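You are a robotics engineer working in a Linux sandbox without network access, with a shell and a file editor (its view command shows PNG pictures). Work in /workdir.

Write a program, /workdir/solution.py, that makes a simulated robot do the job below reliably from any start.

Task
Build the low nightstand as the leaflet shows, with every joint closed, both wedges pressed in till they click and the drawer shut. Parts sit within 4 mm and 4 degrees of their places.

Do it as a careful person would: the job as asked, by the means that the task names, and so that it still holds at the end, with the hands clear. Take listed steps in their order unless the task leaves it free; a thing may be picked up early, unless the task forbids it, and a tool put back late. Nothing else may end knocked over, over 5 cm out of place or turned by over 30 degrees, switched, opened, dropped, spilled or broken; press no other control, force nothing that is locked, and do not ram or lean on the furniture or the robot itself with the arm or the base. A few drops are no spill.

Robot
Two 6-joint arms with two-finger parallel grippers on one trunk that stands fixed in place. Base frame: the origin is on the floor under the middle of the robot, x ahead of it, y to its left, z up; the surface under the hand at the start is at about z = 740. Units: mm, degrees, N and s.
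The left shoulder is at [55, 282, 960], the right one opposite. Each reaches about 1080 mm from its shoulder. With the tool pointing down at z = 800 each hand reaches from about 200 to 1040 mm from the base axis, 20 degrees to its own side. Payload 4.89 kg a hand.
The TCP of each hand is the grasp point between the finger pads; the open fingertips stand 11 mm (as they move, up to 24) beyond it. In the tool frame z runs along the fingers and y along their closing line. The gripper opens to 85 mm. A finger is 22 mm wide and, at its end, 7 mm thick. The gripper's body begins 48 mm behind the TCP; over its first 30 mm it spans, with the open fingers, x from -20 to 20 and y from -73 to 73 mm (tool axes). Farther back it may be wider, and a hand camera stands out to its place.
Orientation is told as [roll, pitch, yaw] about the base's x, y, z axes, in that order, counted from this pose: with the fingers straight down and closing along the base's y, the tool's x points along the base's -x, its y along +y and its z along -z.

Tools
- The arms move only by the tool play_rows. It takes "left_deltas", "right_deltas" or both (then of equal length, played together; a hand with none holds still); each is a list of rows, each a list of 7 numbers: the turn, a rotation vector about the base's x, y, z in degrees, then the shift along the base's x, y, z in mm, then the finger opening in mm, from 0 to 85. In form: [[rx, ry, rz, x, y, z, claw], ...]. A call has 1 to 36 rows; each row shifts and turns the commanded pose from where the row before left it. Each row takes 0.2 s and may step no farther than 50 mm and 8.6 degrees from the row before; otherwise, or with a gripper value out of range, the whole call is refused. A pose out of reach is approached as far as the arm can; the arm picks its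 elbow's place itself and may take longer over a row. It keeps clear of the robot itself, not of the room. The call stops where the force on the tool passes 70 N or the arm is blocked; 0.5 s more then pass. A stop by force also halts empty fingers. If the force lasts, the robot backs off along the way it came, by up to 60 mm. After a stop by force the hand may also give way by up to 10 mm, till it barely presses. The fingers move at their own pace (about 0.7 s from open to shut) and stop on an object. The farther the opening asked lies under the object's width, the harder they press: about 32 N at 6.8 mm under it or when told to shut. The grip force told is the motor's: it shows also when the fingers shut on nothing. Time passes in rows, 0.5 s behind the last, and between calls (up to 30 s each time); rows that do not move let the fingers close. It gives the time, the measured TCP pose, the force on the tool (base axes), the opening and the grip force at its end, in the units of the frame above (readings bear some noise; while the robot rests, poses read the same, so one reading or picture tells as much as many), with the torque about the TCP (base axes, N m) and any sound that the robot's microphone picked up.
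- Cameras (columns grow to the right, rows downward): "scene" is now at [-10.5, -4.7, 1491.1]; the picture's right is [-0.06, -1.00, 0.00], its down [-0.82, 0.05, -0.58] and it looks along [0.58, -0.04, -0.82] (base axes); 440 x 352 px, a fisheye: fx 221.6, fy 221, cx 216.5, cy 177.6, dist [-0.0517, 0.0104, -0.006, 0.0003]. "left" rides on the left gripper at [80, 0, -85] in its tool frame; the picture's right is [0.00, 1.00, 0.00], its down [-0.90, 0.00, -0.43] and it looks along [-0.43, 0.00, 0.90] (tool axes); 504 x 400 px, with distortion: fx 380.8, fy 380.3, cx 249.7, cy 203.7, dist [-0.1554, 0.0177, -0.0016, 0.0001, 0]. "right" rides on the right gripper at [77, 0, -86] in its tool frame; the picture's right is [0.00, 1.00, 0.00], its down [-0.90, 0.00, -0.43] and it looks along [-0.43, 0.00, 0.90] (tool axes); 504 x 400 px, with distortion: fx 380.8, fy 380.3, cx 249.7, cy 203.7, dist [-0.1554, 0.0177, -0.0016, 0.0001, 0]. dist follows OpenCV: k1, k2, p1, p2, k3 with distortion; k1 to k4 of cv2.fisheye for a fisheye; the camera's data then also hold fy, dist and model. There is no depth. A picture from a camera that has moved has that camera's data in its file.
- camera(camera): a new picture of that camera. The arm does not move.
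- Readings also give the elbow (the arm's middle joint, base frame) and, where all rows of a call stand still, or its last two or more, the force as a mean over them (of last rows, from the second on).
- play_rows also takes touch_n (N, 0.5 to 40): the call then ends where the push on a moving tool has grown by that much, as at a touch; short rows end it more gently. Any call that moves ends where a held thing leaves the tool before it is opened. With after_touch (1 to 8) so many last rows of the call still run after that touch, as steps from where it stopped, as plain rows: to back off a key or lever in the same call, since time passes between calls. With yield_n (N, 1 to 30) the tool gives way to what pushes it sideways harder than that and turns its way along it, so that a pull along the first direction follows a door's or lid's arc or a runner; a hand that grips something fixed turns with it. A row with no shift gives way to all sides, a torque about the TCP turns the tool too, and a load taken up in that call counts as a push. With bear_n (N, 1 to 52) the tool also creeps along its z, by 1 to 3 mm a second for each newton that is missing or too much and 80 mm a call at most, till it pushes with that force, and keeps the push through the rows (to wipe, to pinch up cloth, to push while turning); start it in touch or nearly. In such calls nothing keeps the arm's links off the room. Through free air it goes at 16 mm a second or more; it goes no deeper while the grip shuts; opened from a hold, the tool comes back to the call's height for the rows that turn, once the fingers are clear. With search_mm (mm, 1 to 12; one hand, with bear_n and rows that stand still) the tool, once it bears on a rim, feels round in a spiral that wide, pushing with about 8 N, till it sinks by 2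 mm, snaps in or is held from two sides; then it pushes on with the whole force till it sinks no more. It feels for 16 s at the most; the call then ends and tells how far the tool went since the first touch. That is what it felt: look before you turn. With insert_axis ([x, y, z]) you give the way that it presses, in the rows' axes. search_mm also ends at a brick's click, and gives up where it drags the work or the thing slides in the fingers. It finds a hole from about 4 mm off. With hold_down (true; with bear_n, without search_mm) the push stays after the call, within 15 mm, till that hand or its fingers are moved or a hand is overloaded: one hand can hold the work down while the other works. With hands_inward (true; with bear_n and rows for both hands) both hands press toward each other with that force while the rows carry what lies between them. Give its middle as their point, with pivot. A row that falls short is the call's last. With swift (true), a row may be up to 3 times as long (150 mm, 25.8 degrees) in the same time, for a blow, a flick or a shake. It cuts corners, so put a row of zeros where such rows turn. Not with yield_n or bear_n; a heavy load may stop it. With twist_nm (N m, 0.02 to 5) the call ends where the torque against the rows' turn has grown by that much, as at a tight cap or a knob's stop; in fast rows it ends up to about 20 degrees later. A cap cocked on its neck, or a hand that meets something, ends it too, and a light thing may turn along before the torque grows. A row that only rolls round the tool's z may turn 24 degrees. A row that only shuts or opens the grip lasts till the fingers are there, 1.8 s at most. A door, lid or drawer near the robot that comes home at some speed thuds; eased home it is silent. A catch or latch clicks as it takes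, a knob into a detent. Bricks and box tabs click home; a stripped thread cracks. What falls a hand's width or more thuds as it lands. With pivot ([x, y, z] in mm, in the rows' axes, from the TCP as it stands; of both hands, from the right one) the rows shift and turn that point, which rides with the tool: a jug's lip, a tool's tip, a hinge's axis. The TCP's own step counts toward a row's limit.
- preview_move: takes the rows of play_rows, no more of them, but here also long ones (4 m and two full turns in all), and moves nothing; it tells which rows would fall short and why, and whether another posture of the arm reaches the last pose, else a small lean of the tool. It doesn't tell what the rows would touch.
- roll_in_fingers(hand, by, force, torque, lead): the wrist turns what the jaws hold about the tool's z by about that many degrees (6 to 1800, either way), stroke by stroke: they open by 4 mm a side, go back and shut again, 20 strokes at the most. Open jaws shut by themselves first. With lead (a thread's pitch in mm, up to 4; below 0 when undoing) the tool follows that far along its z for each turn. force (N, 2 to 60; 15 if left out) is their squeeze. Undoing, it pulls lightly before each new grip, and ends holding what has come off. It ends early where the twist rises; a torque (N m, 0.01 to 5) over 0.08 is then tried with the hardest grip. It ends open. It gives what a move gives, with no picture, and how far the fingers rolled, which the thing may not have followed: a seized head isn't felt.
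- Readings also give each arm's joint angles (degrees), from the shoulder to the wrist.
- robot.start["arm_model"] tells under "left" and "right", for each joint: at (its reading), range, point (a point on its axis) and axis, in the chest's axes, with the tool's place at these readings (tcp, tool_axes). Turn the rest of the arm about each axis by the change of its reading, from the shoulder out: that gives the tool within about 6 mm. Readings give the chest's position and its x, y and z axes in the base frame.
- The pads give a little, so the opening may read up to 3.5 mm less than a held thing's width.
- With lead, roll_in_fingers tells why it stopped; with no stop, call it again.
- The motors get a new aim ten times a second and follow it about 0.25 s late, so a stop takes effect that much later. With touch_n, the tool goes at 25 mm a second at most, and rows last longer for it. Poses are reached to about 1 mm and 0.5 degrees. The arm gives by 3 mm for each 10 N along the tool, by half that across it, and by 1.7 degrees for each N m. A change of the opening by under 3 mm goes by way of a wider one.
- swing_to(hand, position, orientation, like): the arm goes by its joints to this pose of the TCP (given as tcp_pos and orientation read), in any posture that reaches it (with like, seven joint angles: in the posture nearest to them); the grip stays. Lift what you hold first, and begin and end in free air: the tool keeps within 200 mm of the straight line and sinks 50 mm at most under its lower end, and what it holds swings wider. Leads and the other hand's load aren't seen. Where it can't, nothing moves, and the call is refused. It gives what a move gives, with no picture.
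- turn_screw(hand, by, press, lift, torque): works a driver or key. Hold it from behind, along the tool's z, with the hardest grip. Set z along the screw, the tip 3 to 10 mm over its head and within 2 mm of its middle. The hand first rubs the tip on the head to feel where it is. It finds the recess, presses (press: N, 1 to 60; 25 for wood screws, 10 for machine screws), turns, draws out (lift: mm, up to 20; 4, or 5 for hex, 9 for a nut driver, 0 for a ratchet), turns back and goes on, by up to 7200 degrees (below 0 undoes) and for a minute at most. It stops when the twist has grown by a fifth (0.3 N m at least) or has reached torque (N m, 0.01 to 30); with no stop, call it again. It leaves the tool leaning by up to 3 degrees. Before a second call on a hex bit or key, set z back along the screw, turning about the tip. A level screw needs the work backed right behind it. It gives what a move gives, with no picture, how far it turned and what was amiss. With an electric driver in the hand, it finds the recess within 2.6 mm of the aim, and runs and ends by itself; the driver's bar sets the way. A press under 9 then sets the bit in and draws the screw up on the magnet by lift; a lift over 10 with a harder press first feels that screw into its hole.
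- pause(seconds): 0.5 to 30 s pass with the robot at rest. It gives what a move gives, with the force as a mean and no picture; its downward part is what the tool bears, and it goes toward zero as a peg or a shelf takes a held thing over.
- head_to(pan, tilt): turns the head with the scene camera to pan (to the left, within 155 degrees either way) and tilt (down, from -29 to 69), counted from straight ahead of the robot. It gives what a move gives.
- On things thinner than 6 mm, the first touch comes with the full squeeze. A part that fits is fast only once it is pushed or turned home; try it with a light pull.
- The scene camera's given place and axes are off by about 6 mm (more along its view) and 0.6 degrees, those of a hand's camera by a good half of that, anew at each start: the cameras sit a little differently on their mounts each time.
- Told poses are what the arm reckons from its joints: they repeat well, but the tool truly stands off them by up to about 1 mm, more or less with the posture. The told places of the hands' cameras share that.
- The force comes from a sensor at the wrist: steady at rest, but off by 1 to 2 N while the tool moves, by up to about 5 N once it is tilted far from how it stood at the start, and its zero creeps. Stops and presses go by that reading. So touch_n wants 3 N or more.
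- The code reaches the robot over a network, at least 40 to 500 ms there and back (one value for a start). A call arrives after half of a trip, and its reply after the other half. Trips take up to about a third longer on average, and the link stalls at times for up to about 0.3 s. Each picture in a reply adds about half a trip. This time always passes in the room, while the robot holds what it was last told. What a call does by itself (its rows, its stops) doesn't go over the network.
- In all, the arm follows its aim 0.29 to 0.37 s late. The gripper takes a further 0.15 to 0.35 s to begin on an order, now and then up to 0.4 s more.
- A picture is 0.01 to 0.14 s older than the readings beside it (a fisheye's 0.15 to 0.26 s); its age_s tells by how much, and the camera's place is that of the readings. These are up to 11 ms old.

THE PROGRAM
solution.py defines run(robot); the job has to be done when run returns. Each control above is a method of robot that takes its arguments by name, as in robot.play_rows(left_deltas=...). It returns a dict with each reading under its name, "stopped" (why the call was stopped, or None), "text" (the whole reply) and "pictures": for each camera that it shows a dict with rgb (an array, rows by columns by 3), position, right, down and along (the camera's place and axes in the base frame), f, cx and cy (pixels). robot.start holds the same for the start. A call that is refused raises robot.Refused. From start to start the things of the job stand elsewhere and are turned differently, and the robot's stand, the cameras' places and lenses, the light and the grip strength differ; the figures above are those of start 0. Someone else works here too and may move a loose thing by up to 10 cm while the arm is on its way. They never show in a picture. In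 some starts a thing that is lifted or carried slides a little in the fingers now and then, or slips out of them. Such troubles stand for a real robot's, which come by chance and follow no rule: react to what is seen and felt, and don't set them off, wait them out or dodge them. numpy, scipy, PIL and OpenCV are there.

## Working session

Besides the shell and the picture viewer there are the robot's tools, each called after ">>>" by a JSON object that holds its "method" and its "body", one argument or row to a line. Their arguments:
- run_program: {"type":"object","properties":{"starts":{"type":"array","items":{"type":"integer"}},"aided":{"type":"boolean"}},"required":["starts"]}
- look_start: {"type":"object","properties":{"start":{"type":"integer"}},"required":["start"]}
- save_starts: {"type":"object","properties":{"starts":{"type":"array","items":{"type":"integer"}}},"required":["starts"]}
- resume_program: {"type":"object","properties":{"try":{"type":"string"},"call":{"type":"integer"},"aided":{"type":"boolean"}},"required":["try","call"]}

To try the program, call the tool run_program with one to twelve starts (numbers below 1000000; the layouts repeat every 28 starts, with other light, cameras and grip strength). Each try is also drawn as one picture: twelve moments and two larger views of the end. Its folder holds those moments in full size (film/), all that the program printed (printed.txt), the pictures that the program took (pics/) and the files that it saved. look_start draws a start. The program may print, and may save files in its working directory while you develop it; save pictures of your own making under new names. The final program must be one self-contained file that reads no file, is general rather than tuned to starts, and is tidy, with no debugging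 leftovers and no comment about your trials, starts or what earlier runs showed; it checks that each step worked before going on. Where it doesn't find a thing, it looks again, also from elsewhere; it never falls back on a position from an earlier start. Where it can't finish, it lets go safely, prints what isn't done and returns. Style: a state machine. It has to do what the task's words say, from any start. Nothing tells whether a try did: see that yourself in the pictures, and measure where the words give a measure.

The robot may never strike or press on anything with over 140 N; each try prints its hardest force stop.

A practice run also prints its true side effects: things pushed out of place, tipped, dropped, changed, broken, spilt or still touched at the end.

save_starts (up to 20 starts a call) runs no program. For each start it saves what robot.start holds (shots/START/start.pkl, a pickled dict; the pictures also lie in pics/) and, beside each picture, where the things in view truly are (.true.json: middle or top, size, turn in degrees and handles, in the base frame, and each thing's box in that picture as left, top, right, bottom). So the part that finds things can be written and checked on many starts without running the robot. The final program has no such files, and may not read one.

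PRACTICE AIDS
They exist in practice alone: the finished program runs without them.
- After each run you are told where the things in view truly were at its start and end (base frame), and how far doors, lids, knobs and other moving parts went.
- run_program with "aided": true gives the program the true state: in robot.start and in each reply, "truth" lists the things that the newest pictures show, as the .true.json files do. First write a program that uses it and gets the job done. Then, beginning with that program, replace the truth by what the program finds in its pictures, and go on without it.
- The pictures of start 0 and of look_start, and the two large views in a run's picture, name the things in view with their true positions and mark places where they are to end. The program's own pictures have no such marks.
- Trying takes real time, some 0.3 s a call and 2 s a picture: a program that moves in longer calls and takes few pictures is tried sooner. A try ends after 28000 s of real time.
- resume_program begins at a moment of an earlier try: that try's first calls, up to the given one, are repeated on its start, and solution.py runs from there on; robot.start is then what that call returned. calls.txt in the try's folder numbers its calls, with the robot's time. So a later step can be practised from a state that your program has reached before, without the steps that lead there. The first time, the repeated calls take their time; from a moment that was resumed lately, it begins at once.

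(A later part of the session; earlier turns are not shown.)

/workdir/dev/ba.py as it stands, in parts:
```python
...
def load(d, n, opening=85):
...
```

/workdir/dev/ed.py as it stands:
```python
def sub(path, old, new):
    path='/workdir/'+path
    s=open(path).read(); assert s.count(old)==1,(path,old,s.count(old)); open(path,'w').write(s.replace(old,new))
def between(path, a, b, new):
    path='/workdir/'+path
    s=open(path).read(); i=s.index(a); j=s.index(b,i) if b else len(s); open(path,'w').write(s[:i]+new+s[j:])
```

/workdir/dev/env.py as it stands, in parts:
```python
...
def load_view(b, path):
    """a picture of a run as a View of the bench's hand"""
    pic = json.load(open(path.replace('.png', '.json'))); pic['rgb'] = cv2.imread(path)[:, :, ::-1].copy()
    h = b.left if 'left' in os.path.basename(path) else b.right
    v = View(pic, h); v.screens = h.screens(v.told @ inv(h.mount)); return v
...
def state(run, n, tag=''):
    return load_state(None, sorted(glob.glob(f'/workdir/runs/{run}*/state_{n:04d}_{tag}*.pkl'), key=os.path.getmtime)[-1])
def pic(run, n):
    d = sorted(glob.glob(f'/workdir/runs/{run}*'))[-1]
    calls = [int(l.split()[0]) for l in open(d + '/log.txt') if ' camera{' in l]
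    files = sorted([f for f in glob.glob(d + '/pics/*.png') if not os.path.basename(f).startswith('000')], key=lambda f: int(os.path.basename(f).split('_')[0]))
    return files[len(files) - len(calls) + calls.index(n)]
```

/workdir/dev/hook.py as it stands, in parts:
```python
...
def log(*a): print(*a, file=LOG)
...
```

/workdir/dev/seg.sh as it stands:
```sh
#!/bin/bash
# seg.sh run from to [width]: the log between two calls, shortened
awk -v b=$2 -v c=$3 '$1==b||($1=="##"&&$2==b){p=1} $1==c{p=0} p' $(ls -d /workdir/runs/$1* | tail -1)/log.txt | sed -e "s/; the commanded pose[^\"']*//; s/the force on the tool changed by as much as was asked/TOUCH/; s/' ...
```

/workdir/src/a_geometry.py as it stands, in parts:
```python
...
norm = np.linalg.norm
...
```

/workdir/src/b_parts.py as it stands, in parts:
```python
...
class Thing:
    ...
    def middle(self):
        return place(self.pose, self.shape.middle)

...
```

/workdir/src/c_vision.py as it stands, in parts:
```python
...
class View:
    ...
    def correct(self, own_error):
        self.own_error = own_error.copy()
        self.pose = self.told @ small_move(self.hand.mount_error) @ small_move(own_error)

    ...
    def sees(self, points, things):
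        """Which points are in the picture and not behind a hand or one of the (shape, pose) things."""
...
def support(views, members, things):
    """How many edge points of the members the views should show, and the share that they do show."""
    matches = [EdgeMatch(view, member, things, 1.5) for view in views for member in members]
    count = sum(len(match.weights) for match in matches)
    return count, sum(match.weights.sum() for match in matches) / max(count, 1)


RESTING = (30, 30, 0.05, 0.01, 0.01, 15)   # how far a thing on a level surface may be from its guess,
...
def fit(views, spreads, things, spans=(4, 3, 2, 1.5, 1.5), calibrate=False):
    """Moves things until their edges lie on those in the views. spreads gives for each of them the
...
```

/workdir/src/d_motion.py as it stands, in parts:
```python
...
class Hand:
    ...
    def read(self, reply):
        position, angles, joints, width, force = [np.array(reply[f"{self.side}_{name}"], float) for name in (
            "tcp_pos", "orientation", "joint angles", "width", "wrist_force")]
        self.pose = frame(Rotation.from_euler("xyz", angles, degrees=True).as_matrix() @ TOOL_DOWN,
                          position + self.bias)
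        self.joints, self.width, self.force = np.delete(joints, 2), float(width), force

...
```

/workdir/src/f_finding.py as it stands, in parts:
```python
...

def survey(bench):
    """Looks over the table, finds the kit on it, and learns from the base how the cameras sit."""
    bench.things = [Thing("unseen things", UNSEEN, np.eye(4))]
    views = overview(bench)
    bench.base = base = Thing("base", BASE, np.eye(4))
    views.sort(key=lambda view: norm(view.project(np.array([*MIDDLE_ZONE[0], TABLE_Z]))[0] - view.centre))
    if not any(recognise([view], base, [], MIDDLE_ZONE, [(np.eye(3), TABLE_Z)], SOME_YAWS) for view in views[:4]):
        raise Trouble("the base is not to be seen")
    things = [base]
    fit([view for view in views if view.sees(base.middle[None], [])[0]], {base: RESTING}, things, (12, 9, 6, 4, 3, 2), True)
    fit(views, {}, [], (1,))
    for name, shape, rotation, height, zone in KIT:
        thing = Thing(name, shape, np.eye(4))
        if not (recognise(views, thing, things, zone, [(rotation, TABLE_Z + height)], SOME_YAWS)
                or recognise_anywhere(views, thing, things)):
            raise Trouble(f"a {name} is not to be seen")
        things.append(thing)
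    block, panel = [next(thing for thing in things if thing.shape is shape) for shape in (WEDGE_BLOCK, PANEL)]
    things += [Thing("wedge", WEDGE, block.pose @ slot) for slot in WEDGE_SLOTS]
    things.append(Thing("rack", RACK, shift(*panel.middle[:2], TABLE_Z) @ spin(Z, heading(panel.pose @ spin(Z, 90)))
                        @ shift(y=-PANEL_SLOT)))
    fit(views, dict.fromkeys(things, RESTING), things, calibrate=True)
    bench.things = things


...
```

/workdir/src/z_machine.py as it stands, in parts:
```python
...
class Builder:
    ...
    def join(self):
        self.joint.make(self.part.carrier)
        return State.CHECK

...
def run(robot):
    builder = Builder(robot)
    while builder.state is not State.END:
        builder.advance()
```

```bash
cd /workdir && python - <<'E'
import re,glob
for d in sorted(glob.glob('runs/03[45]_*')):
    L=[l for l in open(d+'/log.txt')]
    out=[]
    for i,l in enumerate(L):
        if "'touch_n': 4} Rx9" in l and "'touch_n': 8} Rx1" in L[i-1]:
            z=lambda s: float(re.search(r'-> \[[^,]*, [^,]*, ([^\]]*)\]',s).group(1))
            nxt=L[i+1]; 
            out.append('%.1f%s%s'%(7-z(L[i-1])+z(l), '' if 'changed' in l else 'n', '!' if "14}" in nxt and 'changed' in nxt else ''))
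    print(d[5:], ' '.join(out[:8]))
E
dev/seg.sh 035_start8 26 125 170 | grep -v "^   FIT.*xx" | head -120
```

```text
034_start2 0.2 1.4 1.4
035_start0 -0.9 1.3 0.6
035_start10 -0.8 1.1
035_start11 1.0
035_start12 
035_start13 -0.2
035_start14 -0.5 3.8 1.7 1.7
035_start2 0.1 2.4 1.6
035_start3 2.6
035_start5 3.3 4.2 4.4 4.0 3.7 3.4 4.4 3.4
035_start7 1.0 2.7
035_start8 
035_start9 -1.0
26  Rx11 d=[-256.6 -253.3 200.8] c=85 -> [479.6 -600.8 1129.4] [-0.1 -0.3 -0.1] F[0.3 0.8 -0.3] M[-0.12 0.04 -0.02] w=85.0 g=0.1 
[array([-0.77  2.75  9.17  0.08  0.11  0.02]) array([ 1.75 -4.43  2.73 -0.34  0.27 -0.03])] [('base' [919.0 -121.0 759.0]) ('wedge block' [750.0 -110.0 750.0]) ('left sid
   STEP PICK_UP hand 1 w 34.0 cover 0.46 [-20.   0. 121.] [1. 0. 0.] station [ 894. -201.  793.] None 2.7s
## 26 PICK_UP right post
27  Rx16 d=[453.9 280.3 -289.4] c=60 -> [933.0 -319.6 840.3] [-0.1 0.2 -2.2] F[-0.5 0.6 0.0] M[-0.09 -0.08 0.01] w=60.5 g=0.1 
   FIT post 1 n=192 share=0.87 moved [-0.2  0.5  0.  -0.  -0.   0. ] mine-true [-4.7 -1.1 0.0] tilt 90
29 T12} Rx9 d=[0.5 -0.7 -65.5] c=60 -> [933.6 -320.6 774.6] [0.0 0.1 -2.7] F[-0.7 0.7 1.1] M[-0.11 -0.08 0.01] w=60.5 g=0.0 
30  Rx1 d=[0.0 0.0 0.0] c=0 -> [933.5 -320.6 774.7] [0.1 0.2 -2.9] F[-1.1 0.2 0.2] M[-0.04 -0.22 -0.01] w=33.9 g=34.9 
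31  Rx5 d=[0.0 0.0 40.0] c=0 -> [933.8 -321.1 814.2] [0.0 0.1 -2.9] F[-0.9 0.3 -2.5] M[-0.05 -0.12 -0.01] w=33.9 g=34.5 
   FIT post 1 n=99 share=0.65 moved [-0.3 -0.9 -3.   0.   4.6  1.1] mine-true [-3.8 0.5 3.6] tilt 90
33  Lx18 d=[265.7 -564.6 -258.2] c=85 -> [765.5 -185.4 871.3] [0.2 -52.4 -40.6] F[-1.3 -1.2 0.4] M[0.14 -0.05 0.15] w=85.0 g=0.0 
   FIT post 2 n=425 share=0.82 moved [-1.3 -0.6 -0.8  0.3  0.   0.2] mine-true [-2.3 -0.1 0.3] tilt 90
   STEP SET_DOWN hand 1 w 34.0 cover 0.46 [-20.  -1. 122.] [ 1.   -0.01  0.  ] station [ 894. -201.  793.] None 2.3s
## 34 SET_DOWN right post
35  Lx18 d=[-265.1 564.5 258.4] c=85 -> [500.9 379.1 1130.0] [-0.4 -0.4 -0.4] F[0.4 -0.4 0.6] M[0.08 0.07 0.02] w=85.0 g=0.0 
36  Rx23 d=[-40.8 130.4 37.8] c=0 -> [893.3 -191.1 852.7] [0.4 0.1 90.6] F[-0.6 0.4 -1.9] M[-0.05 -0.1 0.01] w=33.9 g=34.6 
   FIT post 1 n=99 share=0.92 moved [ 0.  -0.5 -0.1 -0.   0.2  0.1] mine-true [2.2 -3.8 0.6] tilt 90
38  Rx4 d=[-0.6 0.8 -28.5] c=0 -> [892.6 -190.2 824.1] [0.4 0.1 90.5] F[-0.2 0.3 -1.7] M[-0.05 -0.03 0.01] w=33.9 g=34.4 
39 T4} Rx7 d=[-0.0 -0.3 -20.2] c=0 -> [892.5 -190.1 812.5] [0.0 0.1 91.0] F[-0.2 0.6 -1.7] M[-0.07 -0.03 0.02] w=33.9 g=34.3 [" 6 : TOUCH's line as far along as the tool 
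40  Rx1 d=[0.0 0.0 0.0] c=60 -> [892.5 -190.1 812.7] [-0.1 0.1 91.0] F[-0.3 -0.1 0.0] M[0.01 -0.04 0.02] w=60.1 g=0.0 
41  Rx6 d=[-0.1 0.1 66.0] c=60 -> [892.7 -190.2 878.4] [0.0 0.1 91.0] F[0.1 0.4 0.3] M[-0.07 0.02 0.01] w=60.1 g=0.1 
   FIT post 1 n=193 share=0.88 moved [ 0.6 -2.2 -0.   0.  -0.   0.3] mine-true [2.3 -6.1 0.0] tilt 90
   STEP PICK_UP hand 1 w 34.0 cover 0.58 [-16.   0. 119.] [ 0.71  0.   -0.71] station None None 0.6s
## 42 PICK_UP right post
43  Rx30 d=[2.3 -45.5 -23.6] c=60 -> [894.6 -235.8 855.0] [0.0 44.7 -89.2] F[-0.9 -1.0 1.6] M[-0.07 -0.11 -0.11] w=60.1 g=0.1 
   FIT post 1 n=160 share=0.65 moved [-2.6 14.5  0.   0.   0.   0.1] mine-true [-0.3 8.4 0.0] tilt 90
!! TROUBLE 44 PICK_UP the post is not where it was
## 44 FIND right post
45  Rx22 d=[-165.9 -129.0 120.8] c=85 -> [728.6 -364.9 975.8] [-0.3 -24.6 44.7] F[0.0 0.4 1.0] M[-0.1 0.01 -0.04] w=85.0 g=0.0 
47  Rx14 d=[3.4 327.9 0.1] c=85 -> [731.9 -36.4 976.0] [0.3 -24.4 -45.8] F[-0.1 1.1 0.2] M[-0.1 -0.02 0.0] w=85.0 g=0.1 
49  Rx18 d=[100.6 -389.2 -0.4] c=85 -> [833.3 -426.3 975.0] [-0.2 -24.4 75.0] F[-1.0 0.1 1.3] M[-0.09 -0.12 -0.09] w=85.0 g=0.2 
   FIT post 3 n=765 share=0.72 moved [-4.  -2.2 -0.   0.  -0.   0.1] mine-true [-1.7 -8.3 0.0] tilt 90
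   FOUND post [ 891. -204.  793.] mine-true [-1.8 -8.5 0.0] tilt 90 3.8s
## 50 FIND right post
   STEP PICK_UP hand 1 w 34.0 cover 0.53 [-18.   0. 116.] [ 0.87  0.   -0.5 ] station None None 0.5s
## 50 PICK_UP right post
51  Rx22 d=[57.4 204.8 -107.3] c=60 -> [890.4 -220.9 867.3] [-0.2 29.7 -89.1] F[-0.8 -1.0 1.3] M[0.02 -0.12 -0.1] w=60.1 g=0.0 
   FIT post 1 n=140 share=0.78 moved [ 1.6  0.   0.  -0.   0.  -0. ] mine-true [-0.2 -8.5 0.0] tilt 90
53 T12} Rx9 d=[1.1 32.2 -56.9] c=60 -> [891.5 -188.0 811.2] [-0.1 30.2 -89.5] F[-0.6 -1.4 1.2] M[0.07 -0.1 -0.09] w=60.1 g=0.0 
54  Rx1 d=[0.0 0.0 0.0] c=0 -> [891.7 -188.3 811.5] [0.0 30.2 -89.4] F[-0.1 -0.1 2.2] M[-0.01 -0.12 -0.03] w=33.9 g=35.0 
55  Rx5 d=[0.0 0.0 40.0] c=0 -> [891.6 -189.9 851.4] [-0.1 30.2 -89.5] F[-0.3 -0.8 -0.8] M[-0.02 -0.05 -0.06] w=33.9 g=35.1 
   FIT post 1 n=96 share=0.48 moved [-0.3 -0.4  0.6  0.  -0.5 -0. ] mine-true [1.3 -8.2 -0.5] tilt 90
57  Lx15 d=[225.5 -460.6 -220.0] c=85 -> [727.2 -82.3 910.3] [0.4 -52.3 -37.1] F[-1.3 -1.4 -0.2] M[0.12 -0.1 0.18] w=85.0 g=0.1 
   FIT post 2 n=370 share=0.70 moved [ 6.7 -0.4  4.1 -0.1  0.1 -0.2] mine-true [1.0 -0.0 -0.2] tilt 90
   STEP JOIN hand 1 w 34.0 cover 0.47 [-19.   0. 123.] [ 0.86 -0.   -0.5 ] station None None 0.0s
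## 58 JOIN right post
59  Lx15 d=[-226.8 461.1 219.8] c=85 -> [499.6 379.0 1130.1] [-0.5 -0.4 0.2] F[0.3 -0.7 0.0] M[0.1 0.03 0.0] w=85.0 g=0.1 
60  Rx27 d=[127.7 -57.3 97.3] c=0 -> [1018.9 -245.6 948.2] [-0.1 -60.0 4.5] F[-1.1 1.0 -1.1] M[-0.06 0.0 -0.1] w=33.9 g=34.3 
   FIT post 1 n=95 share=0.98 moved [-0.2 -0.5  0.5 -0.1  2.8  0.1] mine-true [-2.1 -0.4 2.0] tilt 3
62  Lx16 d=[448.7 -437.3 -95.3] c=85 -> [949.3 -57.6 1033.9] [0.3 -52.3 -64.3] F[-1.2 -2.0 -0.3] M[0.17 -0.09 0.16] w=85.0 g=0.0 
   FIT post 2 n=460 share=0.80 moved [ 1.2 -0.1  1.3 -0.1  2.9  0.1] mine-true [-1.7 0.2 0.1] tilt 3
64  Lx6 d=[-118.4 -49.3 -52.9] c=85 -> [830.9 -106.3 981.8] [0.0 -32.7 -34.4] F[-0.3 -1.3 -0.6] M[0.15 -0.06 0.07] w=85.0 g=0.1 
66  Lx5 d=[96.5 81.8 -0.7] c=85 -> [927.1 -25.4 981.4] [-0.3 -32.1 -64.1] F[-1.7 -1.4 0.6] M[0.22 -0.18 0.12] w=85.0 g=0.0 
   FIT post 4 n=763 share=0.78 moved [ 0.  -0.7  0.5  0.   0.  -0. ] mine-true [-1.5 -0.7 -0.1] tilt 3
   ALL post 4 n=763 share=0.78 moved [-0.2 -0.2 -0.5 -0.   0.  -0. ] mine-true [-1.8 -1.0 0.3] tilt 3
   ALL base 4 n=460 share=0.93 moved [1.1 2.6 0.  0.  0.  0. ] mine-true [-1.4 1.7 0.0] tilt 0
68 T8} Rx2 d=[0.5 2.6 -9.3] c=0 -> [1019.2 -243.6 939.9] [0.0 -62.9 3.9] F[-1.3 0.9 -0.2] M[-0.07 0.13 -0.09] w=33.9 g=34.3 
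69  Rx1 d=[0.0 0.7 0.0] c=0 -> [1019.2 -242.5 939.3] [0.0 -62.8 3.9] F[-1.2 1.3 -0.9] M[-0.09 0.03 -0.14] w=33.9 g=34.7 
      align [[-0.19 0.39 -0.61]]
70 T4} Rx8 d=[0.0 -0.0 -9.4] c=0 -> [1019.4 -242.5 936.6] [0.0 -62.9 3.9] F[-0.6 0.0 2.2] M[0.03 0.15 0.02] w=33.9 g=34.6 [" 6 : TOUCH's line as far along as the tool got
71  Rx2 d=[1.2 0.1 1.7] c=0 -> [1020.5 -242.5 938.4] [0.0 -62.7 3.9] F[-0.4 0.4 -1.0] M[0.0 0.1 -0.03] w=33.9 g=34.8 
72 T4} Rx7 d=[0.0 -0.0 -8.5] c=0 -> [1020.7 -242.5 936.6] [0.0 -62.8 3.9] F[-0.4 1.0 0.7] M[-0.03 -0.07 -0.11] w=33.9 g=35.0 [" 5 : TOUCH's line as far along as the tool 
73  Rx2 d=[-2.9 -0.1 1.7] c=0 -> [1017.7 -242.2 938.2] [0.0 -62.7 3.9] F[-0.2 0.6 -1.3] M[-0.02 0.06 -0.05] w=33.9 g=34.3 
74 T4} Rx7 d=[0.0 -0.0 -8.3] c=0 -> [1017.7 -242.3 936.9] [0.0 -62.8 3.9] F[-0.6 0.0 1.4] M[0.0 -0.01 0.01] w=33.9 g=34.7 [" 5 : TOUCH's line as far along as the tool got
75  Rx2 d=[1.4 1.2 1.4] c=0 -> [1018.8 -241.2 937.8] [0.0 -62.7 3.9] F[-1.1 1.3 -0.6] M[-0.07 0.1 -0.14] w=33.9 g=34.8 
76 T4} Rx7 d=[0.0 -0.0 -7.9] c=0 -> [1018.9 -241.3 936.7] [0.0 -62.8 3.9] F[-0.4 1.0 1.1] M[-0.04 -0.02 -0.1] w=33.9 g=34.9 [" 5 : TOUCH's line as far along as the tool g
77  Rx2 d=[0.4 -2.6 1.6] c=0 -> [1019.1 -244.0 937.7] [0.0 -62.7 3.9] F[-0.4 1.4 -0.6] M[-0.08 0.14 -0.16] w=33.9 g=34.9 
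78 T4} Rx6 d=[0.0 -0.0 -7.8] c=0 -> [1019.2 -243.9 936.6] [0.0 -62.8 4.0] F[-0.9 0.8 1.0] M[-0.04 -0.09 -0.09] w=33.9 g=34.2 [" 5 : TOUCH's line as far along as the tool 
79  Rx2 d=[1.3 2.9 1.7] c=0 -> [1020.5 -241.0 937.5] [0.0 -62.7 3.9] F[-1.3 0.7 -0.9] M[-0.03 0.05 -0.08] w=33.9 g=34.8 
80 T4} Rx6 d=[0.0 -0.0 -7.6] c=0 -> [1020.7 -241.2 936.6] [0.0 -62.8 3.9] F[-1.1 1.0 1.4] M[-0.04 -0.07 -0.13] w=33.9 g=34.3 [" 5 : TOUCH's line as far along as the tool 
81  Rx2 d=[-2.8 -2.8 1.7] c=0 -> [1017.9 -244.0 938.9] [0.0 -62.7 3.9] F[-0.6 0.9 -1.3] M[-0.03 0.05 -0.1] w=33.9 g=35.3 
82 T4} Rx7 d=[0.0 -0.0 -9.0] c=0 -> [1018.1 -243.8 936.8] [0.0 -62.8 3.9] F[-0.3 0.3 1.2] M[-0.01 0.02 -0.03] w=33.9 g=35.1 [" 5 : TOUCH's line as far along as the tool g
83  Rx2 d=[2.6 0.0 1.5] c=0 -> [1020.2 -244.0 937.5] [0.0 -62.7 3.9] F[-1.3 0.9 -0.7] M[-0.04 0.07 -0.09] w=33.9 g=34.5 
84 T4} Rx6 d=[0.0 -0.0 -7.6] c=0 -> [1021.0 -244.3 930.4] [-0.1 -62.7 4.1] F[-0.4 0.5 -0.8] M[-0.06 0.1 -0.04] w=33.9 g=34.5 
85 T8} Rx9 d=[0.0 -0.0 -32.1] c=0 -> [1020.5 -244.6 901.6] [0.0 -63.1 3.9] F[-2.1 -0.1 5.2] M[-0.02 0.05 -0.06] w=33.9 g=35.1 
86  Rx1 d=[0.0 0.0 0.0] c=60 -> [1020.4 -244.7 901.6] [0.1 -63.1 3.9] F[-1.1 0.9 1.4] M[-0.05 0.04 -0.09] w=60.5 g=0.0 
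87  Rx6 d=[-58.7 -4.1 29.9] c=60 -> [961.4 -248.2 928.6] [0.2 -62.7 3.8] F[-1.2 1.3 1.8] M[-0.07 0.1 -0.14] w=60.5 g=0.0 
## 87 CHECK right post
89  Lx16 d=[-426.7 404.5 148.9] c=85 -> [500.0 379.1 1129.3] [0.1 -0.1 0.1] F[0.4 -0.4 0.3] M[0.06 0.06 0.03] w=85.0 g=0.0 
90  Rx17 d=[54.8 -58.2 -104.3] c=60 -> [1017.0 -306.1 823.0] [-0.2 -32.6 70.2] F[-0.3 -0.2 0.2] M[-0.02 -0.07 -0.06] w=60.5 g=0.0 
92  Rx21 d=[-40.8 86.2 0.7] c=60 -> [976.2 -219.8 824.0] [0.3 -32.5 -19.9] F[-0.6 0.9 -0.1] M[-0.09 -0.13 -0.02] w=60.5 g=0.1 
   FIT post 3 n=353 share=0.85 moved [ 3.3 -2.6 -4.7  0.2 -0.1 -0.5] mine-true [0.9 -1.9 -3.7] tilt 0
   FIT base 3 n=708 share=0.66 moved [-0.1  0.1 -0.   0.  -0.  -0. ] mine-true [-1.3 3.8 0.0] tilt 0
   FIT base 3 n=707 share=0.66 moved [-0.1 -0.1 -0.   0.  -0.   0. ] mine-true [-1.5 3.6 -0.0] tilt 0
   ALL post 3 n=352 share=0.11 moved [ 0.4 -1.8  1.8  0.   0.1  0.1] mine-true [1.4 -3.7 -1.9] tilt 0
   ALL base 3 n=361 share=0.22 moved [ 0. -0.  0. -0.  0.  0.] mine-true [-1.4 1.7 0.0] tilt 0
!! TROUBLE 93 CHECK the base is not where it was
   CHECKED right post RECOVER [[3.6 -3.8 -2.9]] [ 3.6 -4.  -2.9  0.2  0.1 -0.4]
## 93 FIND right post
94  Lx12 d=[205.9 -387.1 -170.5] c=85 -> [706.0 -7.9 959.1] [0.2 -19.4 -20.0] F[-0.4 -0.2 0.6] M[0.02 -0.03 0.01] w=85.0 g=0.1 
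96  Lx7 d=[108.5 199.6 90.8] c=85 -> [814.8 191.4 1050.4] [-0.4 -9.9 -65.0] F[-0.4 -0.8 0.4] M[0.13 -0.06 0.0] w=85.0 g=0.0 
98  Lx9 d=[-18.8 -23.7 42.5] c=85 -> [795.4 168.0 1092.3] [0.0 0.7 -9.9] F[0.5 0.6 0.7] M[-0.09 0.07 0.02] w=85.0 g=0.0 
100  Lx5 d=[-98.4 105.2 -69.0] c=85 -> [698.2 272.2 1022.8] [0.0 -24.6 -20.2] F[-0.4 -0.6 0.3] M[0.07 -0.02 0.03] w=85.0 g=0.1 
102  Lx12 d=[123.2 -19.9 12.1] c=85 -> [821.1 252.2 1036.3] [0.0 -9.5 65.1] F[-0.2 -0.4 0.5] M[0.01 -0.02 0.02] w=85.0 g=0.0 
104  Lx10 d=[-14.9 147.6 64.8] c=85 -> [806.2 400.8 1100.7] [0.4 0.6 0.2] F[-0.7 -0.7 0.2] M[0.1 -0.11 0.0] w=85.0 g=0.1 
106  Lx8 d=[-305.7 -21.6 29.5] c=85 -> [500.8 379.0 1130.3] [-0.3 -0.2 0.2] F[-0.1 0.0 0.3] M[0.01 -0.02 0.02] w=85.0 g=0.0 
107  Rx8 d=[-163.6 75.7 250.0] c=85 -> [811.7 -144.0 1074.4] [-0.3 -2.6 15.0] F[-1.0 0.0 -0.1] M[-0.01 -0.13 0.01] w=85.0 g=0.0 
109  Rx8 d=[43.4 -176.5 -76.0] c=85 -> [855.4 -320.5 998.3] [0.0 -9.4 70.1] F[-0.4 1.0 1.3] M[-0.18 -0.05 -0.03] w=85.0 g=0.0 
111  Rx10 d=[-15.7 -29.0 72.9] c=85 -> [839.9 -350.2 1071.0] [0.0 5.2 -0.2] F[-1.0 0.5 0.3] M[-0.08 -0.15 0.0] w=85.0 g=0.0 
113  Rx6 d=[-18.3 -210.0 14.9] c=85 -> [821.6 -560.0 1085.8] [0.4 3.9 0.0] F[0.3 0.5 0.3] M[-0.08 0.06 0.0] w=85.0 g=0.0 
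115  Rx10 d=[33.6 199.9 -87.6] c=85 -> [855.5 -359.7 998.0] [-0.3 -9.7 -69.9] F[-0.4 1.4 0.0] M[-0.21 -0.05 0.01] w=85.0 g=0.0 
117  Rx9 d=[-119.4 11.8 -69.6] c=85 -> [736.0 -348.1 929.2] [-0.2 -29.4 -10.2] F[0.0 0.6 0.2] M[-0.06 -0.01 -0.02] w=85.0 g=0.0 
119  Rx11 d=[-256.8 -252.4 200.3] c=85 -> [478.6 -600.3 1129.3] [0.1 -0.3 0.2] F[-0.3 0.8 -0.1] M[-0.14 -0.03 0.0] w=85.0 g=0.0 
   FOUND base [ 919. -121.  759.] mine-true [-3.1 -1.2 -0.0] tilt 0 10.6s
## 119 FIND right post
## 119 CHECK right post
121  Rx17 d=[507.0 311.1 -306.0] c=85 -> [985.8 -288.8 823.6] [0.2 -32.0 39.8] F[-0.7 0.0 0.8] M[-0.05 -0.06 -0.05] w=85.0 g=0.1 
123  Rx15 d=[-11.2 65.7 -0.1] c=85 -> [974.9 -223.2 823.0] [0.3 -32.8 -19.8] F[-0.3 0.9 -0.8] M[-0.13 -0.11 -0.03] w=85.0 g=0.0 
   FIT post 3 n=196 share=0.87 moved [ 5.1  0.5 -4.4  0.2  0.1 -0.3] mine-true [0.3 -2.0 -3.4] tilt 0
   FIT post 3 n=200 share=0.85 moved [ 0.2 -0.3  0.   0.   0.1  0.8] mine-true [1.1 -1.9 -3.3] tilt 0
   FIT base 3 n=606 share=0.64 moved [-2.1 -2.5  0.   0.  -0.   1.3] mine-true [-4.9 -4.9 -0.0] tilt 0
   FIT base 3 n=603 share=0.69 moved [ 0.1  0.1 -0.   0.   0.  -0. ] mine-true [-4.7 -4.7 -0.0] tilt 0
   ALL post 3 n=199 share=0.84 moved [ 0.7 -0.   0.2 -0.   0.1 -0.1] mine-true [1.0 -2.0 -3.2] tilt 0
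   ALL base 3 n=403 share=0.58 moved [-1.7 -3.5 -0.   0.   0.   0.2] mine-true [-4.8 -4.7 -0.0] tilt 0
!! TROUBLE 124 CHECK the right post does not sit as it should
## 124 FIND right post
   STEP PICK_UP hand 1 w 34.0 cover 0.79 [-10.   0.  83.] [ 0.71  0.   -0.71] station None None 0.2s
## 124 PICK_UP right post
```

```bash
cd /workdir && cat dev/ovs.py; for s in 0 2 3 5 7 8 9 10 11 12 13 14; do echo -n "$s: "; grep -m1 "^\[array" runs/035_start$s/log.txt | sed 's/array//g; s/  */ /g' | cut -c1-135; done; python dev/ovs.py 035_start8:93_all,035_start8:124_all && echo ok
```

```text
"""ovs.py run:call[_name]... : small overlays in /tmp/a.png"""
import sys, glob, cv2, numpy as np
ims = []
for a in sys.argv[1:]:
    run, calls = a.split(':'); d = sorted(glob.glob(f'/workdir/runs/{run}*'))[-1]
    for n in calls.split(','):
        for f in sorted(glob.glob(f'{d}/ov/{int(n.split("_")[0]):04d}_{n.split("_")[1] if "_" in n else ""}*.jpg')):
            im = cv2.imread(f)
            for k in range(im.shape[1] // 1008):
                ims.append(cv2.putText(cv2.resize(im[:, k * 1008:(k + 1) * 1008], (630, 500), interpolation=cv2.INTER_AREA), d[-2:] + ' ' + f.split('/')[-1][:-4], (5, 22), 0, .7, (0, 255, 255), 2))
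n = min(3 if len(ims) != 4 else 2, len(ims)); print(len(ims))
while len(ims) % n: ims.append(ims[0] * 0)
cv2.imwrite('/tmp/a.png', np.vstack([np.hstack(ims[i:i + n]) for i in range(0, len(ims), n)]))
0: [([ 1.58, 7.45, 4.64, -0.26, 0.23, 0.08]), ([-0.16, 3.98, -0.31, 0.33, -0.2 , 0.44])] [('base', [954.0, -115.0, 759.0]), ('wedge block'
2: [([-0.32, -4.77, 2.1 , -0.33, -0.12, 0.23]), ([ 2.53, -3.65, 0.27, -0.27, 0.15, 0.12])] [('base', [926.0, -109.0, 759.0]), ('wedge bloc
3: [([ 1.83, 1.48, -2.11, 0.08, -0.37, -0.12]), ([ 4.29, 2.33, 4.53, -0.2 , -0.13, 0.01])] [('base', [950.0, -112.0, 759.0]), ('wedge bloc
5: [([ 3.37, 1.52, 5.1 , -0.15, 0.39, 0.39]), ([-1.93, 0.71, -4.11, 0.22, 0.14, -0.04])] [('base', [924.0, -109.0, 759.0]), ('wedge block'
7: [([-0.63, 0.4 , -7.73, 0.06, 0.01, -0.01]), ([ 2.17, 2.61, -6.58, -0. , 0.58, -0.3 ])] [('base', [935.0, -101.0, 759.0]), ('wedge block
8: [([-0.77, 2.75, 9.17, 0.08, 0.11, 0.02]), ([ 1.75, -4.43, 2.73, -0.34, 0.27, -0.03])] [('base', [919.0, -121.0, 759.0]), ('wedge block'
9: [([ 2.16, -0.64, 3.67, 0.28, 0.03, -0.08]), ([-1.02, -3.48, -1.61, -0.13, -0.12, -0.2 ])] [('base', [917.0, -111.0, 759.0]), ('wedge bl
10: [([ 1.31, 0.88, 3.32, -0.02, 0.45, -0.18]), ([-3.38, -1.42, 7.98, -0.34, 0.48, -0.07])] [('base', [920.0, -104.0, 759.0]), ('wedge bloc
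11: [([ 0.53, 2.23, 3.16, 0.19, 0.24, -0.21]), ([ 1.39, 2.85, 0.7 , -0.04, -0.09, -0.19])] [('base', [917.0, -118.0, 759.0]), ('wedge block
12: [([ 2.85, 0.93, -4.09, 0.08, -0.09, -0.24]), ([ 0.02, 0.37, -2.21, -0.08, 0. , 0.38])] [('base', [936.0, -113.0, 759.0]), ('wedge block
13: [([ 0.56, 0.16, 2.96, -0.02, -0.12, -0.35]), ([-0.34, 0.53, -7.05, -0.06, -0.03, -0.32])] [('base', [967.0, -108.0, 759.0]), ('wedge bl
14: [([-0.65, -2.6 , -1.66, -0.09, 0.19, 0.31]), ([ 2.2 , -1.97, -0.07, -0. , 0.35, 0.04])] [('base', [926.0, -120.0, 759.0]), ('wedge blocTraceback (most recent call last):
  File "/workdir/dev/ovs.py", line 5, in <module>
    run, calls = a.split(':'); d = sorted(glob.glob(f'/workdir/runs/{run}*'))[-1]
    ^^^^^^^^^^
ValueError: too many values to unpack (expected 2)
```

```bash
cd /workdir && python dev/ovs.py 035_start8:93_all,124_all && echo ok
```

```text
6
ok
```

View /tmp/a.png

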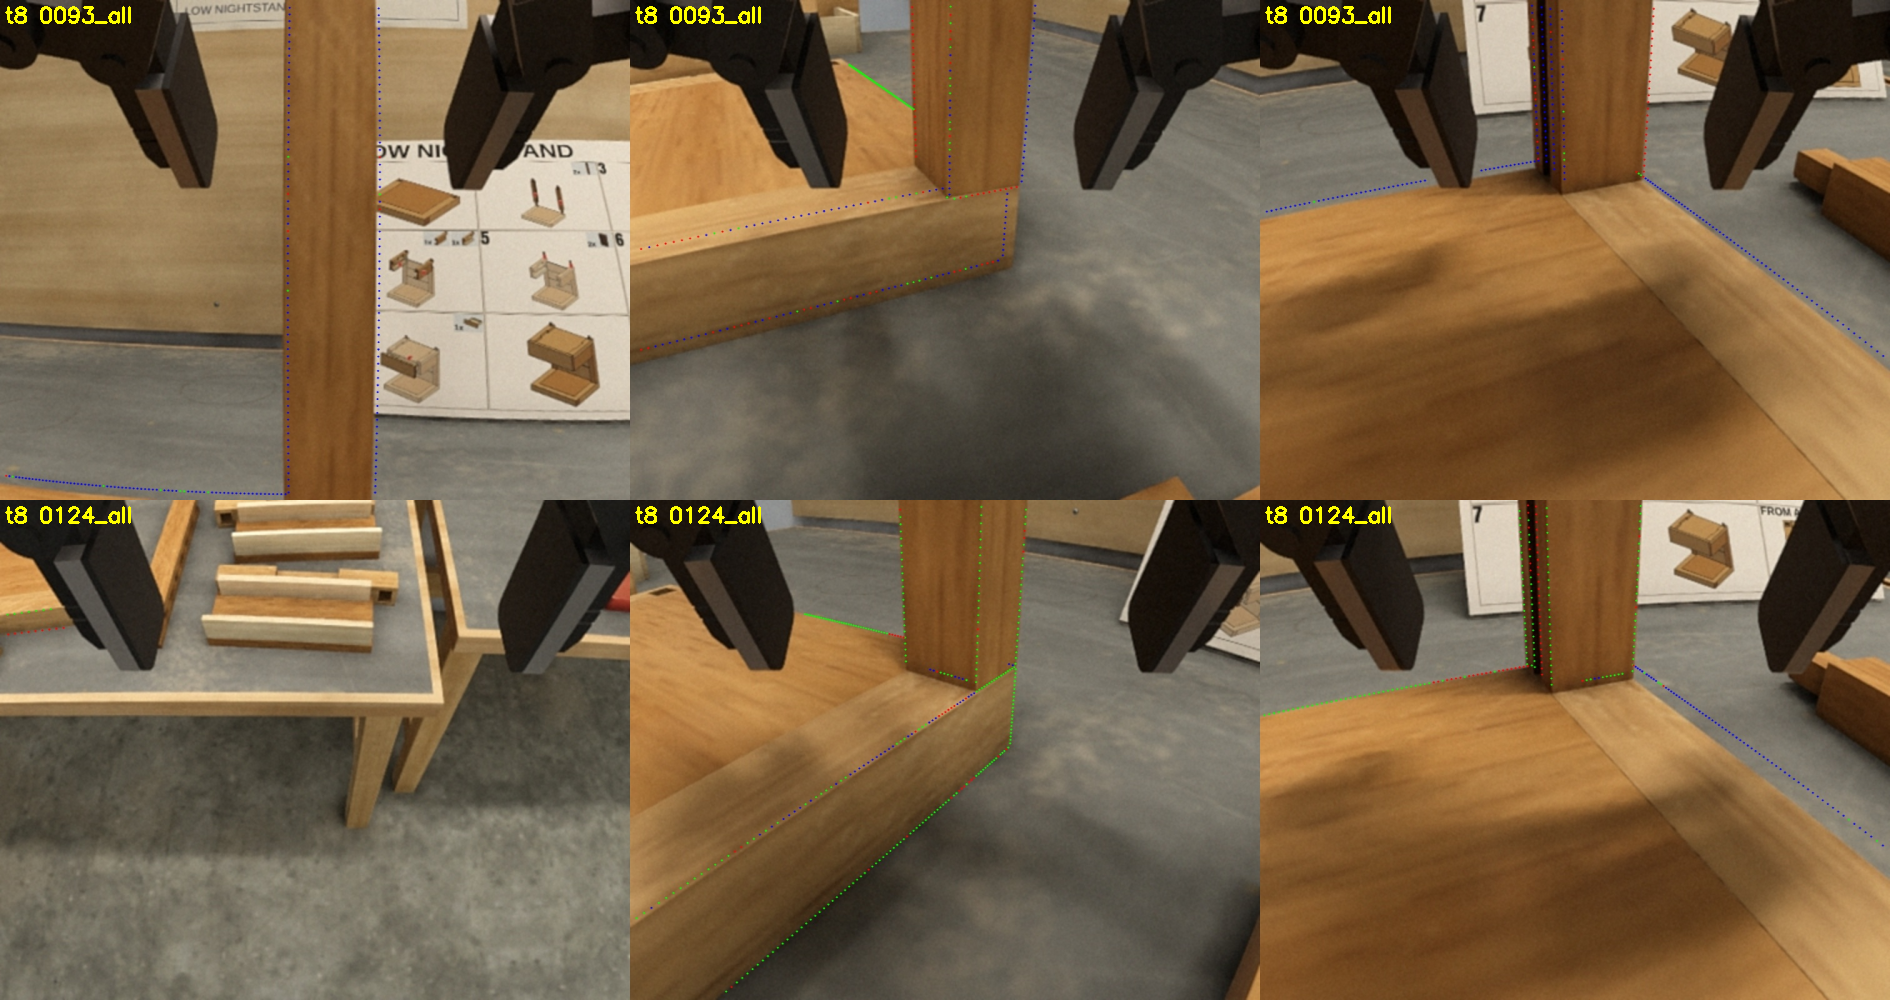

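```bash
cd /workdir && ls runs/035_start8/pics | head -20; ls shots | head -50 | tr '\n' ' '; ls shots/8 2>/dev/null; cat > dev/cal.py <<'E'
exec(open('/workdir/dev/env.py').read())
def survey_views(run):
    B = state(run, 26, 'CHOOSE'); b = B.bench
    d = sorted(glob.glob(f'/workdir/runs/{run}'))[-1]
    calls = [int(l.split()[0]) for l in open(d + '/log.txt') if ' camera{' in l]
    return B, b, [load_view(b, pic(run, n)) for n in calls if n <= 26]
E
cat > /tmp/t3.py <<'E'
exec(open('/workdir/dev/cal.py').read())
for s in (8, 5, 0):
    B, b, views = survey_views(f'035_start{s}')
    print(s, [h.mount_error for h in b.hands])
    for k in range(3):
        print('  support', ['%.2f' % support([v], b.things, b.things)[1] for v in views])
        fit(views, dict.fromkeys(b.things, RESTING), b.things, (6, 4, 3, 2, 1.5, 1.5) if k else (1.5, 1.5, 1.5), calibrate=True)
        print('  ', [h.mount_error for h in b.hands], b.base.middle)
    print([(t.name, t.middle.round(1).tolist()[:2]) for t in b.things])
    print(np.array([v.own_error for v in views]).round(2))
E
python /tmp/t3.py
```

```text
000_left.json
000_left.png
000_right.json
000_right.png
000_scene.json
000_scene.png
002_left.json
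002_left.png
005_left.json
005_left.png
007_left.json
007_left.png
010_left.json
010_left.png
012_left.json
012_left.png
015_left.json
015_left.png
019_right.json
019_right.png
0 1 10 11 12 13 14 15 16 17 18 19 2 3 4 5 6 7 8 9 pics
start.pkl
8 [array([-0.77,  2.75,  9.17,  0.08,  0.11,  0.02]), array([ 1.75, -4.43,  2.73, -0.34,  0.27, -0.03])]
  support ['0.52', '0.41', '0.85', '0.79', '0.68', '0.70', '0.27', '0.15', '0.64', '0.70', '0.14', '0.54']
   [array([-0.54,  2.86,  9.43,  0.06,  0.13, -0.04]), array([ 2.09, -2.64,  3.9 , -0.22,  0.32, -0.07])] [ 920.24 -120.37  759.04]
  support ['0.78', '0.84', '0.87', '0.82', '0.89', '0.81', '0.54', '0.19', '0.88', '0.84', '0.35', '0.82']
   [array([-0.39,  3.12,  9.53,  0.07,  0.2 , -0.12]), array([ 2.47, -1.58,  4.62, -0.24,  0.44, -0.18])] [ 921.29 -119.79  759.05]
  support ['0.78', '0.84', '0.88', '0.82', '0.89', '0.81', '0.87', '0.39', '0.88', '0.84', '0.49', '0.84']
   [array([-0.43,  3.46,  9.8 ,  0.06,  0.3 , -0.25]), array([ 2.37,  1.56,  6.28, -0.14,  0.51, -0.34])] [ 922.82 -119.31  759.06]
[('base', [922.8, -119.3]), ('wedge block', [753.7, -109.9]), ('left side arm', [818.8, -574.8]), ('right side arm', [974.1, -557.0]), ('post', [928.1, -318.0]), ('post', [905.5, -384.9]), ('top panel', [899.5, 247.7]), ('drawer', [983.5, 406.7]), ('back board', [900.1, 147.6]), ('back board', [899.8, 197.7]), ('back board', [900.4, 97.3]), ('wedge', [753.6, -79.9]), ('wedge', [753.7, -140.0]), ('rack', [900.4, 172.6])]
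[[ 0.02  0.36  0.97  0.02 -0.04  0.04]
 [ 0.39  0.26 -0.1   0.04 -0.02  0.01]
 [ 0.09  0.11 -0.09 -0.   -0.03 -0.04]
 [-0.13 -0.19 -0.17  0.01  0.01 -0.01]
 [-0.44 -0.01 -0.2  -0.06  0.04  0.02]
 [ 0.07 -0.44 -0.15 -0.    0.05 -0.02]
 [ 0.17 -0.04  0.02 -0.01  0.02 -0.  ]
 [ 0.34  0.27  0.19 -0.04  0.02  0.02]
 [ 0.08 -0.04  0.24  0.01  0.01 -0.01]
 [-0.12  0.19  0.3  -0.   -0.01 -0.01]
 [-0.38  0.01  0.04  0.03 -0.04 -0.04]
 [-0.03 -0.34 -0.62  0.    0.01  0.03]]
5 [array([ 3.37,  1.52,  5.1 , -0.15,  0.39,  0.39]), array([-1.93,  0.71, -4.11,  0.22,  0.14, -0.04])]
  support ['0.58', '0.54', '0.82', '0.80', '0.78', '0.75', '0.29', '0.24', '0.46', '0.73', '0.46', '0.45']
   [array([ 3.19,  1.65,  5.15, -0.14,  0.42,  0.36]), array([-2.14,  0.87, -5.11,  0.21,  0.09, -0.07])] [ 924.13 -108.83  759.04]
  support ['0.66', '0.82', '0.83', '0.84', '0.88', '0.83', '0.34', '0.30', '0.75', '0.81', '0.69', '0.72']
   [array([ 2.62,  1.73,  5.47, -0.16,  0.68,  0.15]), array([-1.21, -1.71, -7.41,  0.11,  0.1 , -0.23])] [ 926.33 -107.42  759.05]
  support ['0.77', '0.87', '0.85', '0.84', '0.89', '0.82', '0.87', '0.77', '0.80', '0.82', '0.78', '0.78']
   [array([ 2.61,  1.74,  5.49, -0.16,  0.68,  0.15]), array([-1.21, -1.72, -7.43,  0.11,  0.11, -0.23])] [ 926.33 -107.4   759.06]
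[('base', [926.3, -107.4]), ('wedge block', [753.0, -110.0]), ('left side arm', [794.0, -556.2]), ('right side arm', [1037.0, -568.8]), ('post', [891.6, -384.5]), ('post', [879.9, -310.8]), ('top panel', [898.7, 247.4]), ('drawer', [904.1, 422.2]), ('back board', [899.2, 197.5]), ('back board', [899.5, 147.4]), ('back board', [899.5, 97.2]), ('wedge', [753.0, -140.1]), ('wedge', [753.0, -79.3]), ('rack', [899.7, 172.3])]
[[ 0.39  0.28  0.71  0.01 -0.01  0.01]
 [ 0.22  0.01 -0.71 -0.03 -0.05  0.02]
 [ 0.26 -0.03 -0.08 -0.02 -0.02 -0.02]
 [-0.04 -0.3  -0.47 -0.    0.03 -0.02]
 [-0.71  0.71  0.78  0.03  0.04  0.02]
 [-0.06 -0.62 -0.09 -0.    0.03 -0.01]
 [-0.3  -0.11 -0.16  0.01 -0.02 -0.01]
 [ 0.63 -0.55 -0.29  0.05  0.04  0.04]
 [-0.1   0.07 -0.15  0.01 -0.02 -0.  ]
 [ 0.15  0.23  0.22 -0.03 -0.01  0.01]
 [-0.06  0.57  0.36 -0.05 -0.01 -0.02]
 [-0.34 -0.26 -0.18  0.    0.01 -0.02]]
0 [array([ 1.58,  7.45,  4.64, -0.26,  0.23,  0.08]), array([-0.16,  3.98, -0.31,  0.33, -0.2 ,  0.44])]
  support ['0.78', '0.78', '0.87', '0.87', '0.36', '0.69', '0.87', '0.57', '0.89', '0.87', '0.66', '0.82']
   [array([ 2.06,  7.59,  4.67, -0.26,  0.18,  0.07]), array([-0.07,  4.02, -0.31,  0.33, -0.2 ,  0.45])] [ 954.23 -115.39  759.  ]
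  support ['0.81', '0.88', '0.89', '0.89', '0.93', '0.87', '0.91', '0.82', '0.90', '0.89', '0.89', '0.88']
   [array([ 1.59,  7.46,  4.64, -0.26,  0.22,  0.08]), array([-0.15,  3.97, -0.31,  0.32, -0.2 ,  0.44])] [ 954.14 -115.5   759.01]
  support ['0.81', '0.88', '0.89', '0.89', '0.93', '0.86', '0.91', '0.82', '0.90', '0.89', '0.89', '0.88']
   [array([ 1.59,  7.45,  4.65, -0.26,  0.22,  0.08]), array([-0.15,  3.97, -0.31,  0.32, -0.2 ,  0.44])] [ 954.14 -115.49  759.01]
[('base', [954.1, -115.5]), ('wedge block', [752.9, -111.1]), ('left side arm', [780.0, -580.5]), ('right side arm', [950.7, -553.0]), ('post', [922.0, -310.5]), ('post', [898.2, -382.0]), ('top panel', [899.8, 246.2]), ('drawer', [919.2, 403.3]), ('back board', [899.9, 196.1]), ('back board', [900.1, 146.1]), ('back board', [900.1, 95.7]), ('wedge', [753.0, -81.2]), ('wedge', [753.0, -141.2]), ('rack', [900.4, 170.9])]
[[-0.05  0.02  0.27  0.01 -0.05  0.03]
 [-0.42 -0.2  -0.29  0.06 -0.07 -0.01]
 [ 0.16 -0.25 -0.15 -0.01 -0.01 -0.01]
 [ 0.1   0.01 -0.49  0.   -0.01 -0.03]
 [-0.16  0.85  0.72 -0.05  0.07  0.01]
 [ 0.42 -0.24  0.05 -0.02  0.07  0.  ]
 [-0.2   0.29  0.2  -0.01 -0.01 -0.01]
 [ 0.07 -0.64 -0.78  0.    0.01  0.02]
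 [ 0.06  0.06  0.05  0.    0.02  0.  ]
 [-0.14 -0.11  0.27  0.01 -0.01  0.02]
 [ 0.4   0.64  0.32 -0.    0.02 -0.02]
 [-0.19 -0.14 -0.06  0.   -0.03 -0.  ]]
```

```bash
cd /workdir && cat > /tmp/e.py <<'E'
exec(open('/workdir/dev/ed.py').read())
F = 'src/f_finding.py'
sub(F, '''def survey(bench):
''', '''def calibrate(bench, views, things):
    """Fits the things and the errors of the cameras' mounts to the views, from wide to fine, till these settle."""
    for _ in range(5):
        before = [hand.mount_error for hand in bench.hands]
        fit(views, dict.fromkeys(things, RESTING), things, (10, 8, 6, 6, 4, 3, 2, 1.5), True)
        if np.abs(np.subtract([hand.mount_error for hand in bench.hands], before)).max() < 0.3:
            break


def survey(bench):
''')
sub(F, '''    fit([view for view in views if view.sees(base.middle[None], [])[0]], {base: RESTING}, things, (12, 9, 6, 4, 3, 2), True)
''', '''    calibrate(bench, [view for view in views if view.sees(base.middle[None], [])[0]], things)
''')
sub(F, '''    fit(views, dict.fromkeys(things, RESTING), things, calibrate=True)
''', '''    calibrate(bench, views, things)
''')
E
python /tmp/e.py; cat >> dev/cal.py <<'E'
def truth_at_start(s):
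    out = {}
    for f in glob.glob(f'/workdir/shots/{s}/pics/*.true.json'):
        d = json.load(open(f))
        for t in (d['things'] if isinstance(d, dict) else d): out[t['name'], tuple(t['centre'])] = t
    return list(out.values())
def redo(run):
    global overview
    B, b, views = survey_views(run); old = [h.mount_error for h in b.hands]
    for h in b.hands: h.mount_error = np.zeros(6)
    for v in views: v.correct(np.zeros(6))
    overview = lambda bench: list(views)
    t0 = time.process_time(); survey(b); t = time.process_time() - t0
    truth = truth_at_start(int(run.split('start')[1]) % 28); errs = []
    for th in b.things:
        ts = [q for q in truth if th.name.split()[-1] in q['name']]
        if ts: 
            e = min((th.middle - q['centre'] for q in ts), key=norm)
            if norm(e) < 30: errs.append(e[:2])
    print(run, '%.0fs' % t, 'change', np.abs(np.subtract([h.mount_error for h in b.hands], old)).max(1).round(1), 'n', len(errs), 'mean', np.mean(errs, 0).round(1), 'max', np.abs(errs).max(0).round(1),
          'support', ' '.join('%.0f' % (100 * support([v], b.things, b.things)[1]) for v in views), flush=True)
if __name__ == '__main__' and len(sys.argv) > 1:
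    for r in sys.argv[1:]: redo(r)
E
ls shots/8/pics; (python dev/cal.py 035_start{0,2,3,5,7,8} 032_start{1,4,6} > /tmp/c1.txt 2>&1 & python dev/cal.py 035_start{9,10,11,12,13,14} 032_start{2,5,7} > /tmp/c2.txt 2>&1; wait); cat /tmp/c1.txt /tmp/c2.txt
```

```text
000_left.json
000_left.png
000_left.true.json
000_right.json
000_right.png
000_right.true.json
000_scene.json
000_scene.png
000_scene.true.json
035_start0 47s change [0. 0.] n 12 mean [-0.2 -1.1] max [1.  1.5] support 81 88 89 89 94 85 91 82 90 89 89 88
035_start2 41s change [0. 0.] n 12 mean [-0.2 -0.5] max [1.2 1.2] support 84 92 88 87 93 85 89 82 86 87 85 83
035_start3 40s change [0. 0.] n 12 mean [-0.4 -0.9] max [1.9 1.2] support 81 89 89 88 89 83 84 72 80 79 80 79
035_start5 38s change [0.7 3.3] n 12 mean [-0.2  0.3] max [1.4 1.2] support 77 87 86 84 89 82 88 77 80 82 78 78
035_start7 38s change [0. 0.] n 12 mean [ 1.  -0.8] max [1.4 1.3] support 78 88 86 84 86 81 91 85 92 90 87 89
035_start8 46s change [0.7 6. ] n 12 mean [0.4 0.4] max [1.8 0.7] support 77 84 88 82 89 79 88 81 88 84 83 84
032_start1 43s change [0.1 0. ] n 12 mean [ 0.1 -0.6] max [1.  1.2] support 79 88 89 84 90 82 87 81 76 81 81 77
032_start4 38s change [0.1 0.1] n 12 mean [ 0.2 -0.6] max [1.3 1.2] support 79 88 86 84 87 85 91 84 84 88 83 87
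032_start6 36s change [0.1 0.1] n 12 mean [-0.5  0.5] max [1.2 0.8] support 79 89 87 87 88 88 89 77 81 82 84 79
035_start9 46s change [0. 0.] n 12 mean [-0.7 -0.9] max [1.7 1.4] support 77 83 85 83 86 79 89 82 80 85 81 84
035_start10 44s change [0.  0.1] n 12 mean [-0.1  0.8] max [1.4 1.7] support 80 88 88 85 92 81 90 85 82 87 85 81
035_start11 39s change [0. 0.] n 12 mean [-0.6  0.4] max [1.6 1.2] support 80 90 90 89 92 85 87 81 81 82 82 85
035_start12 40s change [0.5 0. ] n 12 mean [-0.4  0.2] max [1.1 0.9] support 82 87 87 85 85 81 89 78 88 88 88 88
035_start13 38s change [0. 0.] n 12 mean [-0.   1.1] max [1.6 1.6] support 79 88 89 82 92 81 88 82 85 87 82 78
035_start14 48s change [0. 0.] n 12 mean [-0.  -0.4] max [1.5 0.9] support 80 86 88 83 87 83 91 86 86 90 88 86
032_start2 38s change [0.1 0. ] n 12 mean [-0.1 -0.6] max [1.1 1.3] support 84 92 89 87 92 86 89 83 85 87 85 83
032_start5 34s change [0.7 1.7] n 12 mean [-0.1  0.4] max [1.3 1.3] support 78 87 86 84 89 81 88 77 80 82 78 78
032_start7 38s change [0. 0.] n 12 mean [ 0.9 -0.9] max [1.3 1.5] support 78 87 86 83 87 81 91 84 91 90 87 89
```

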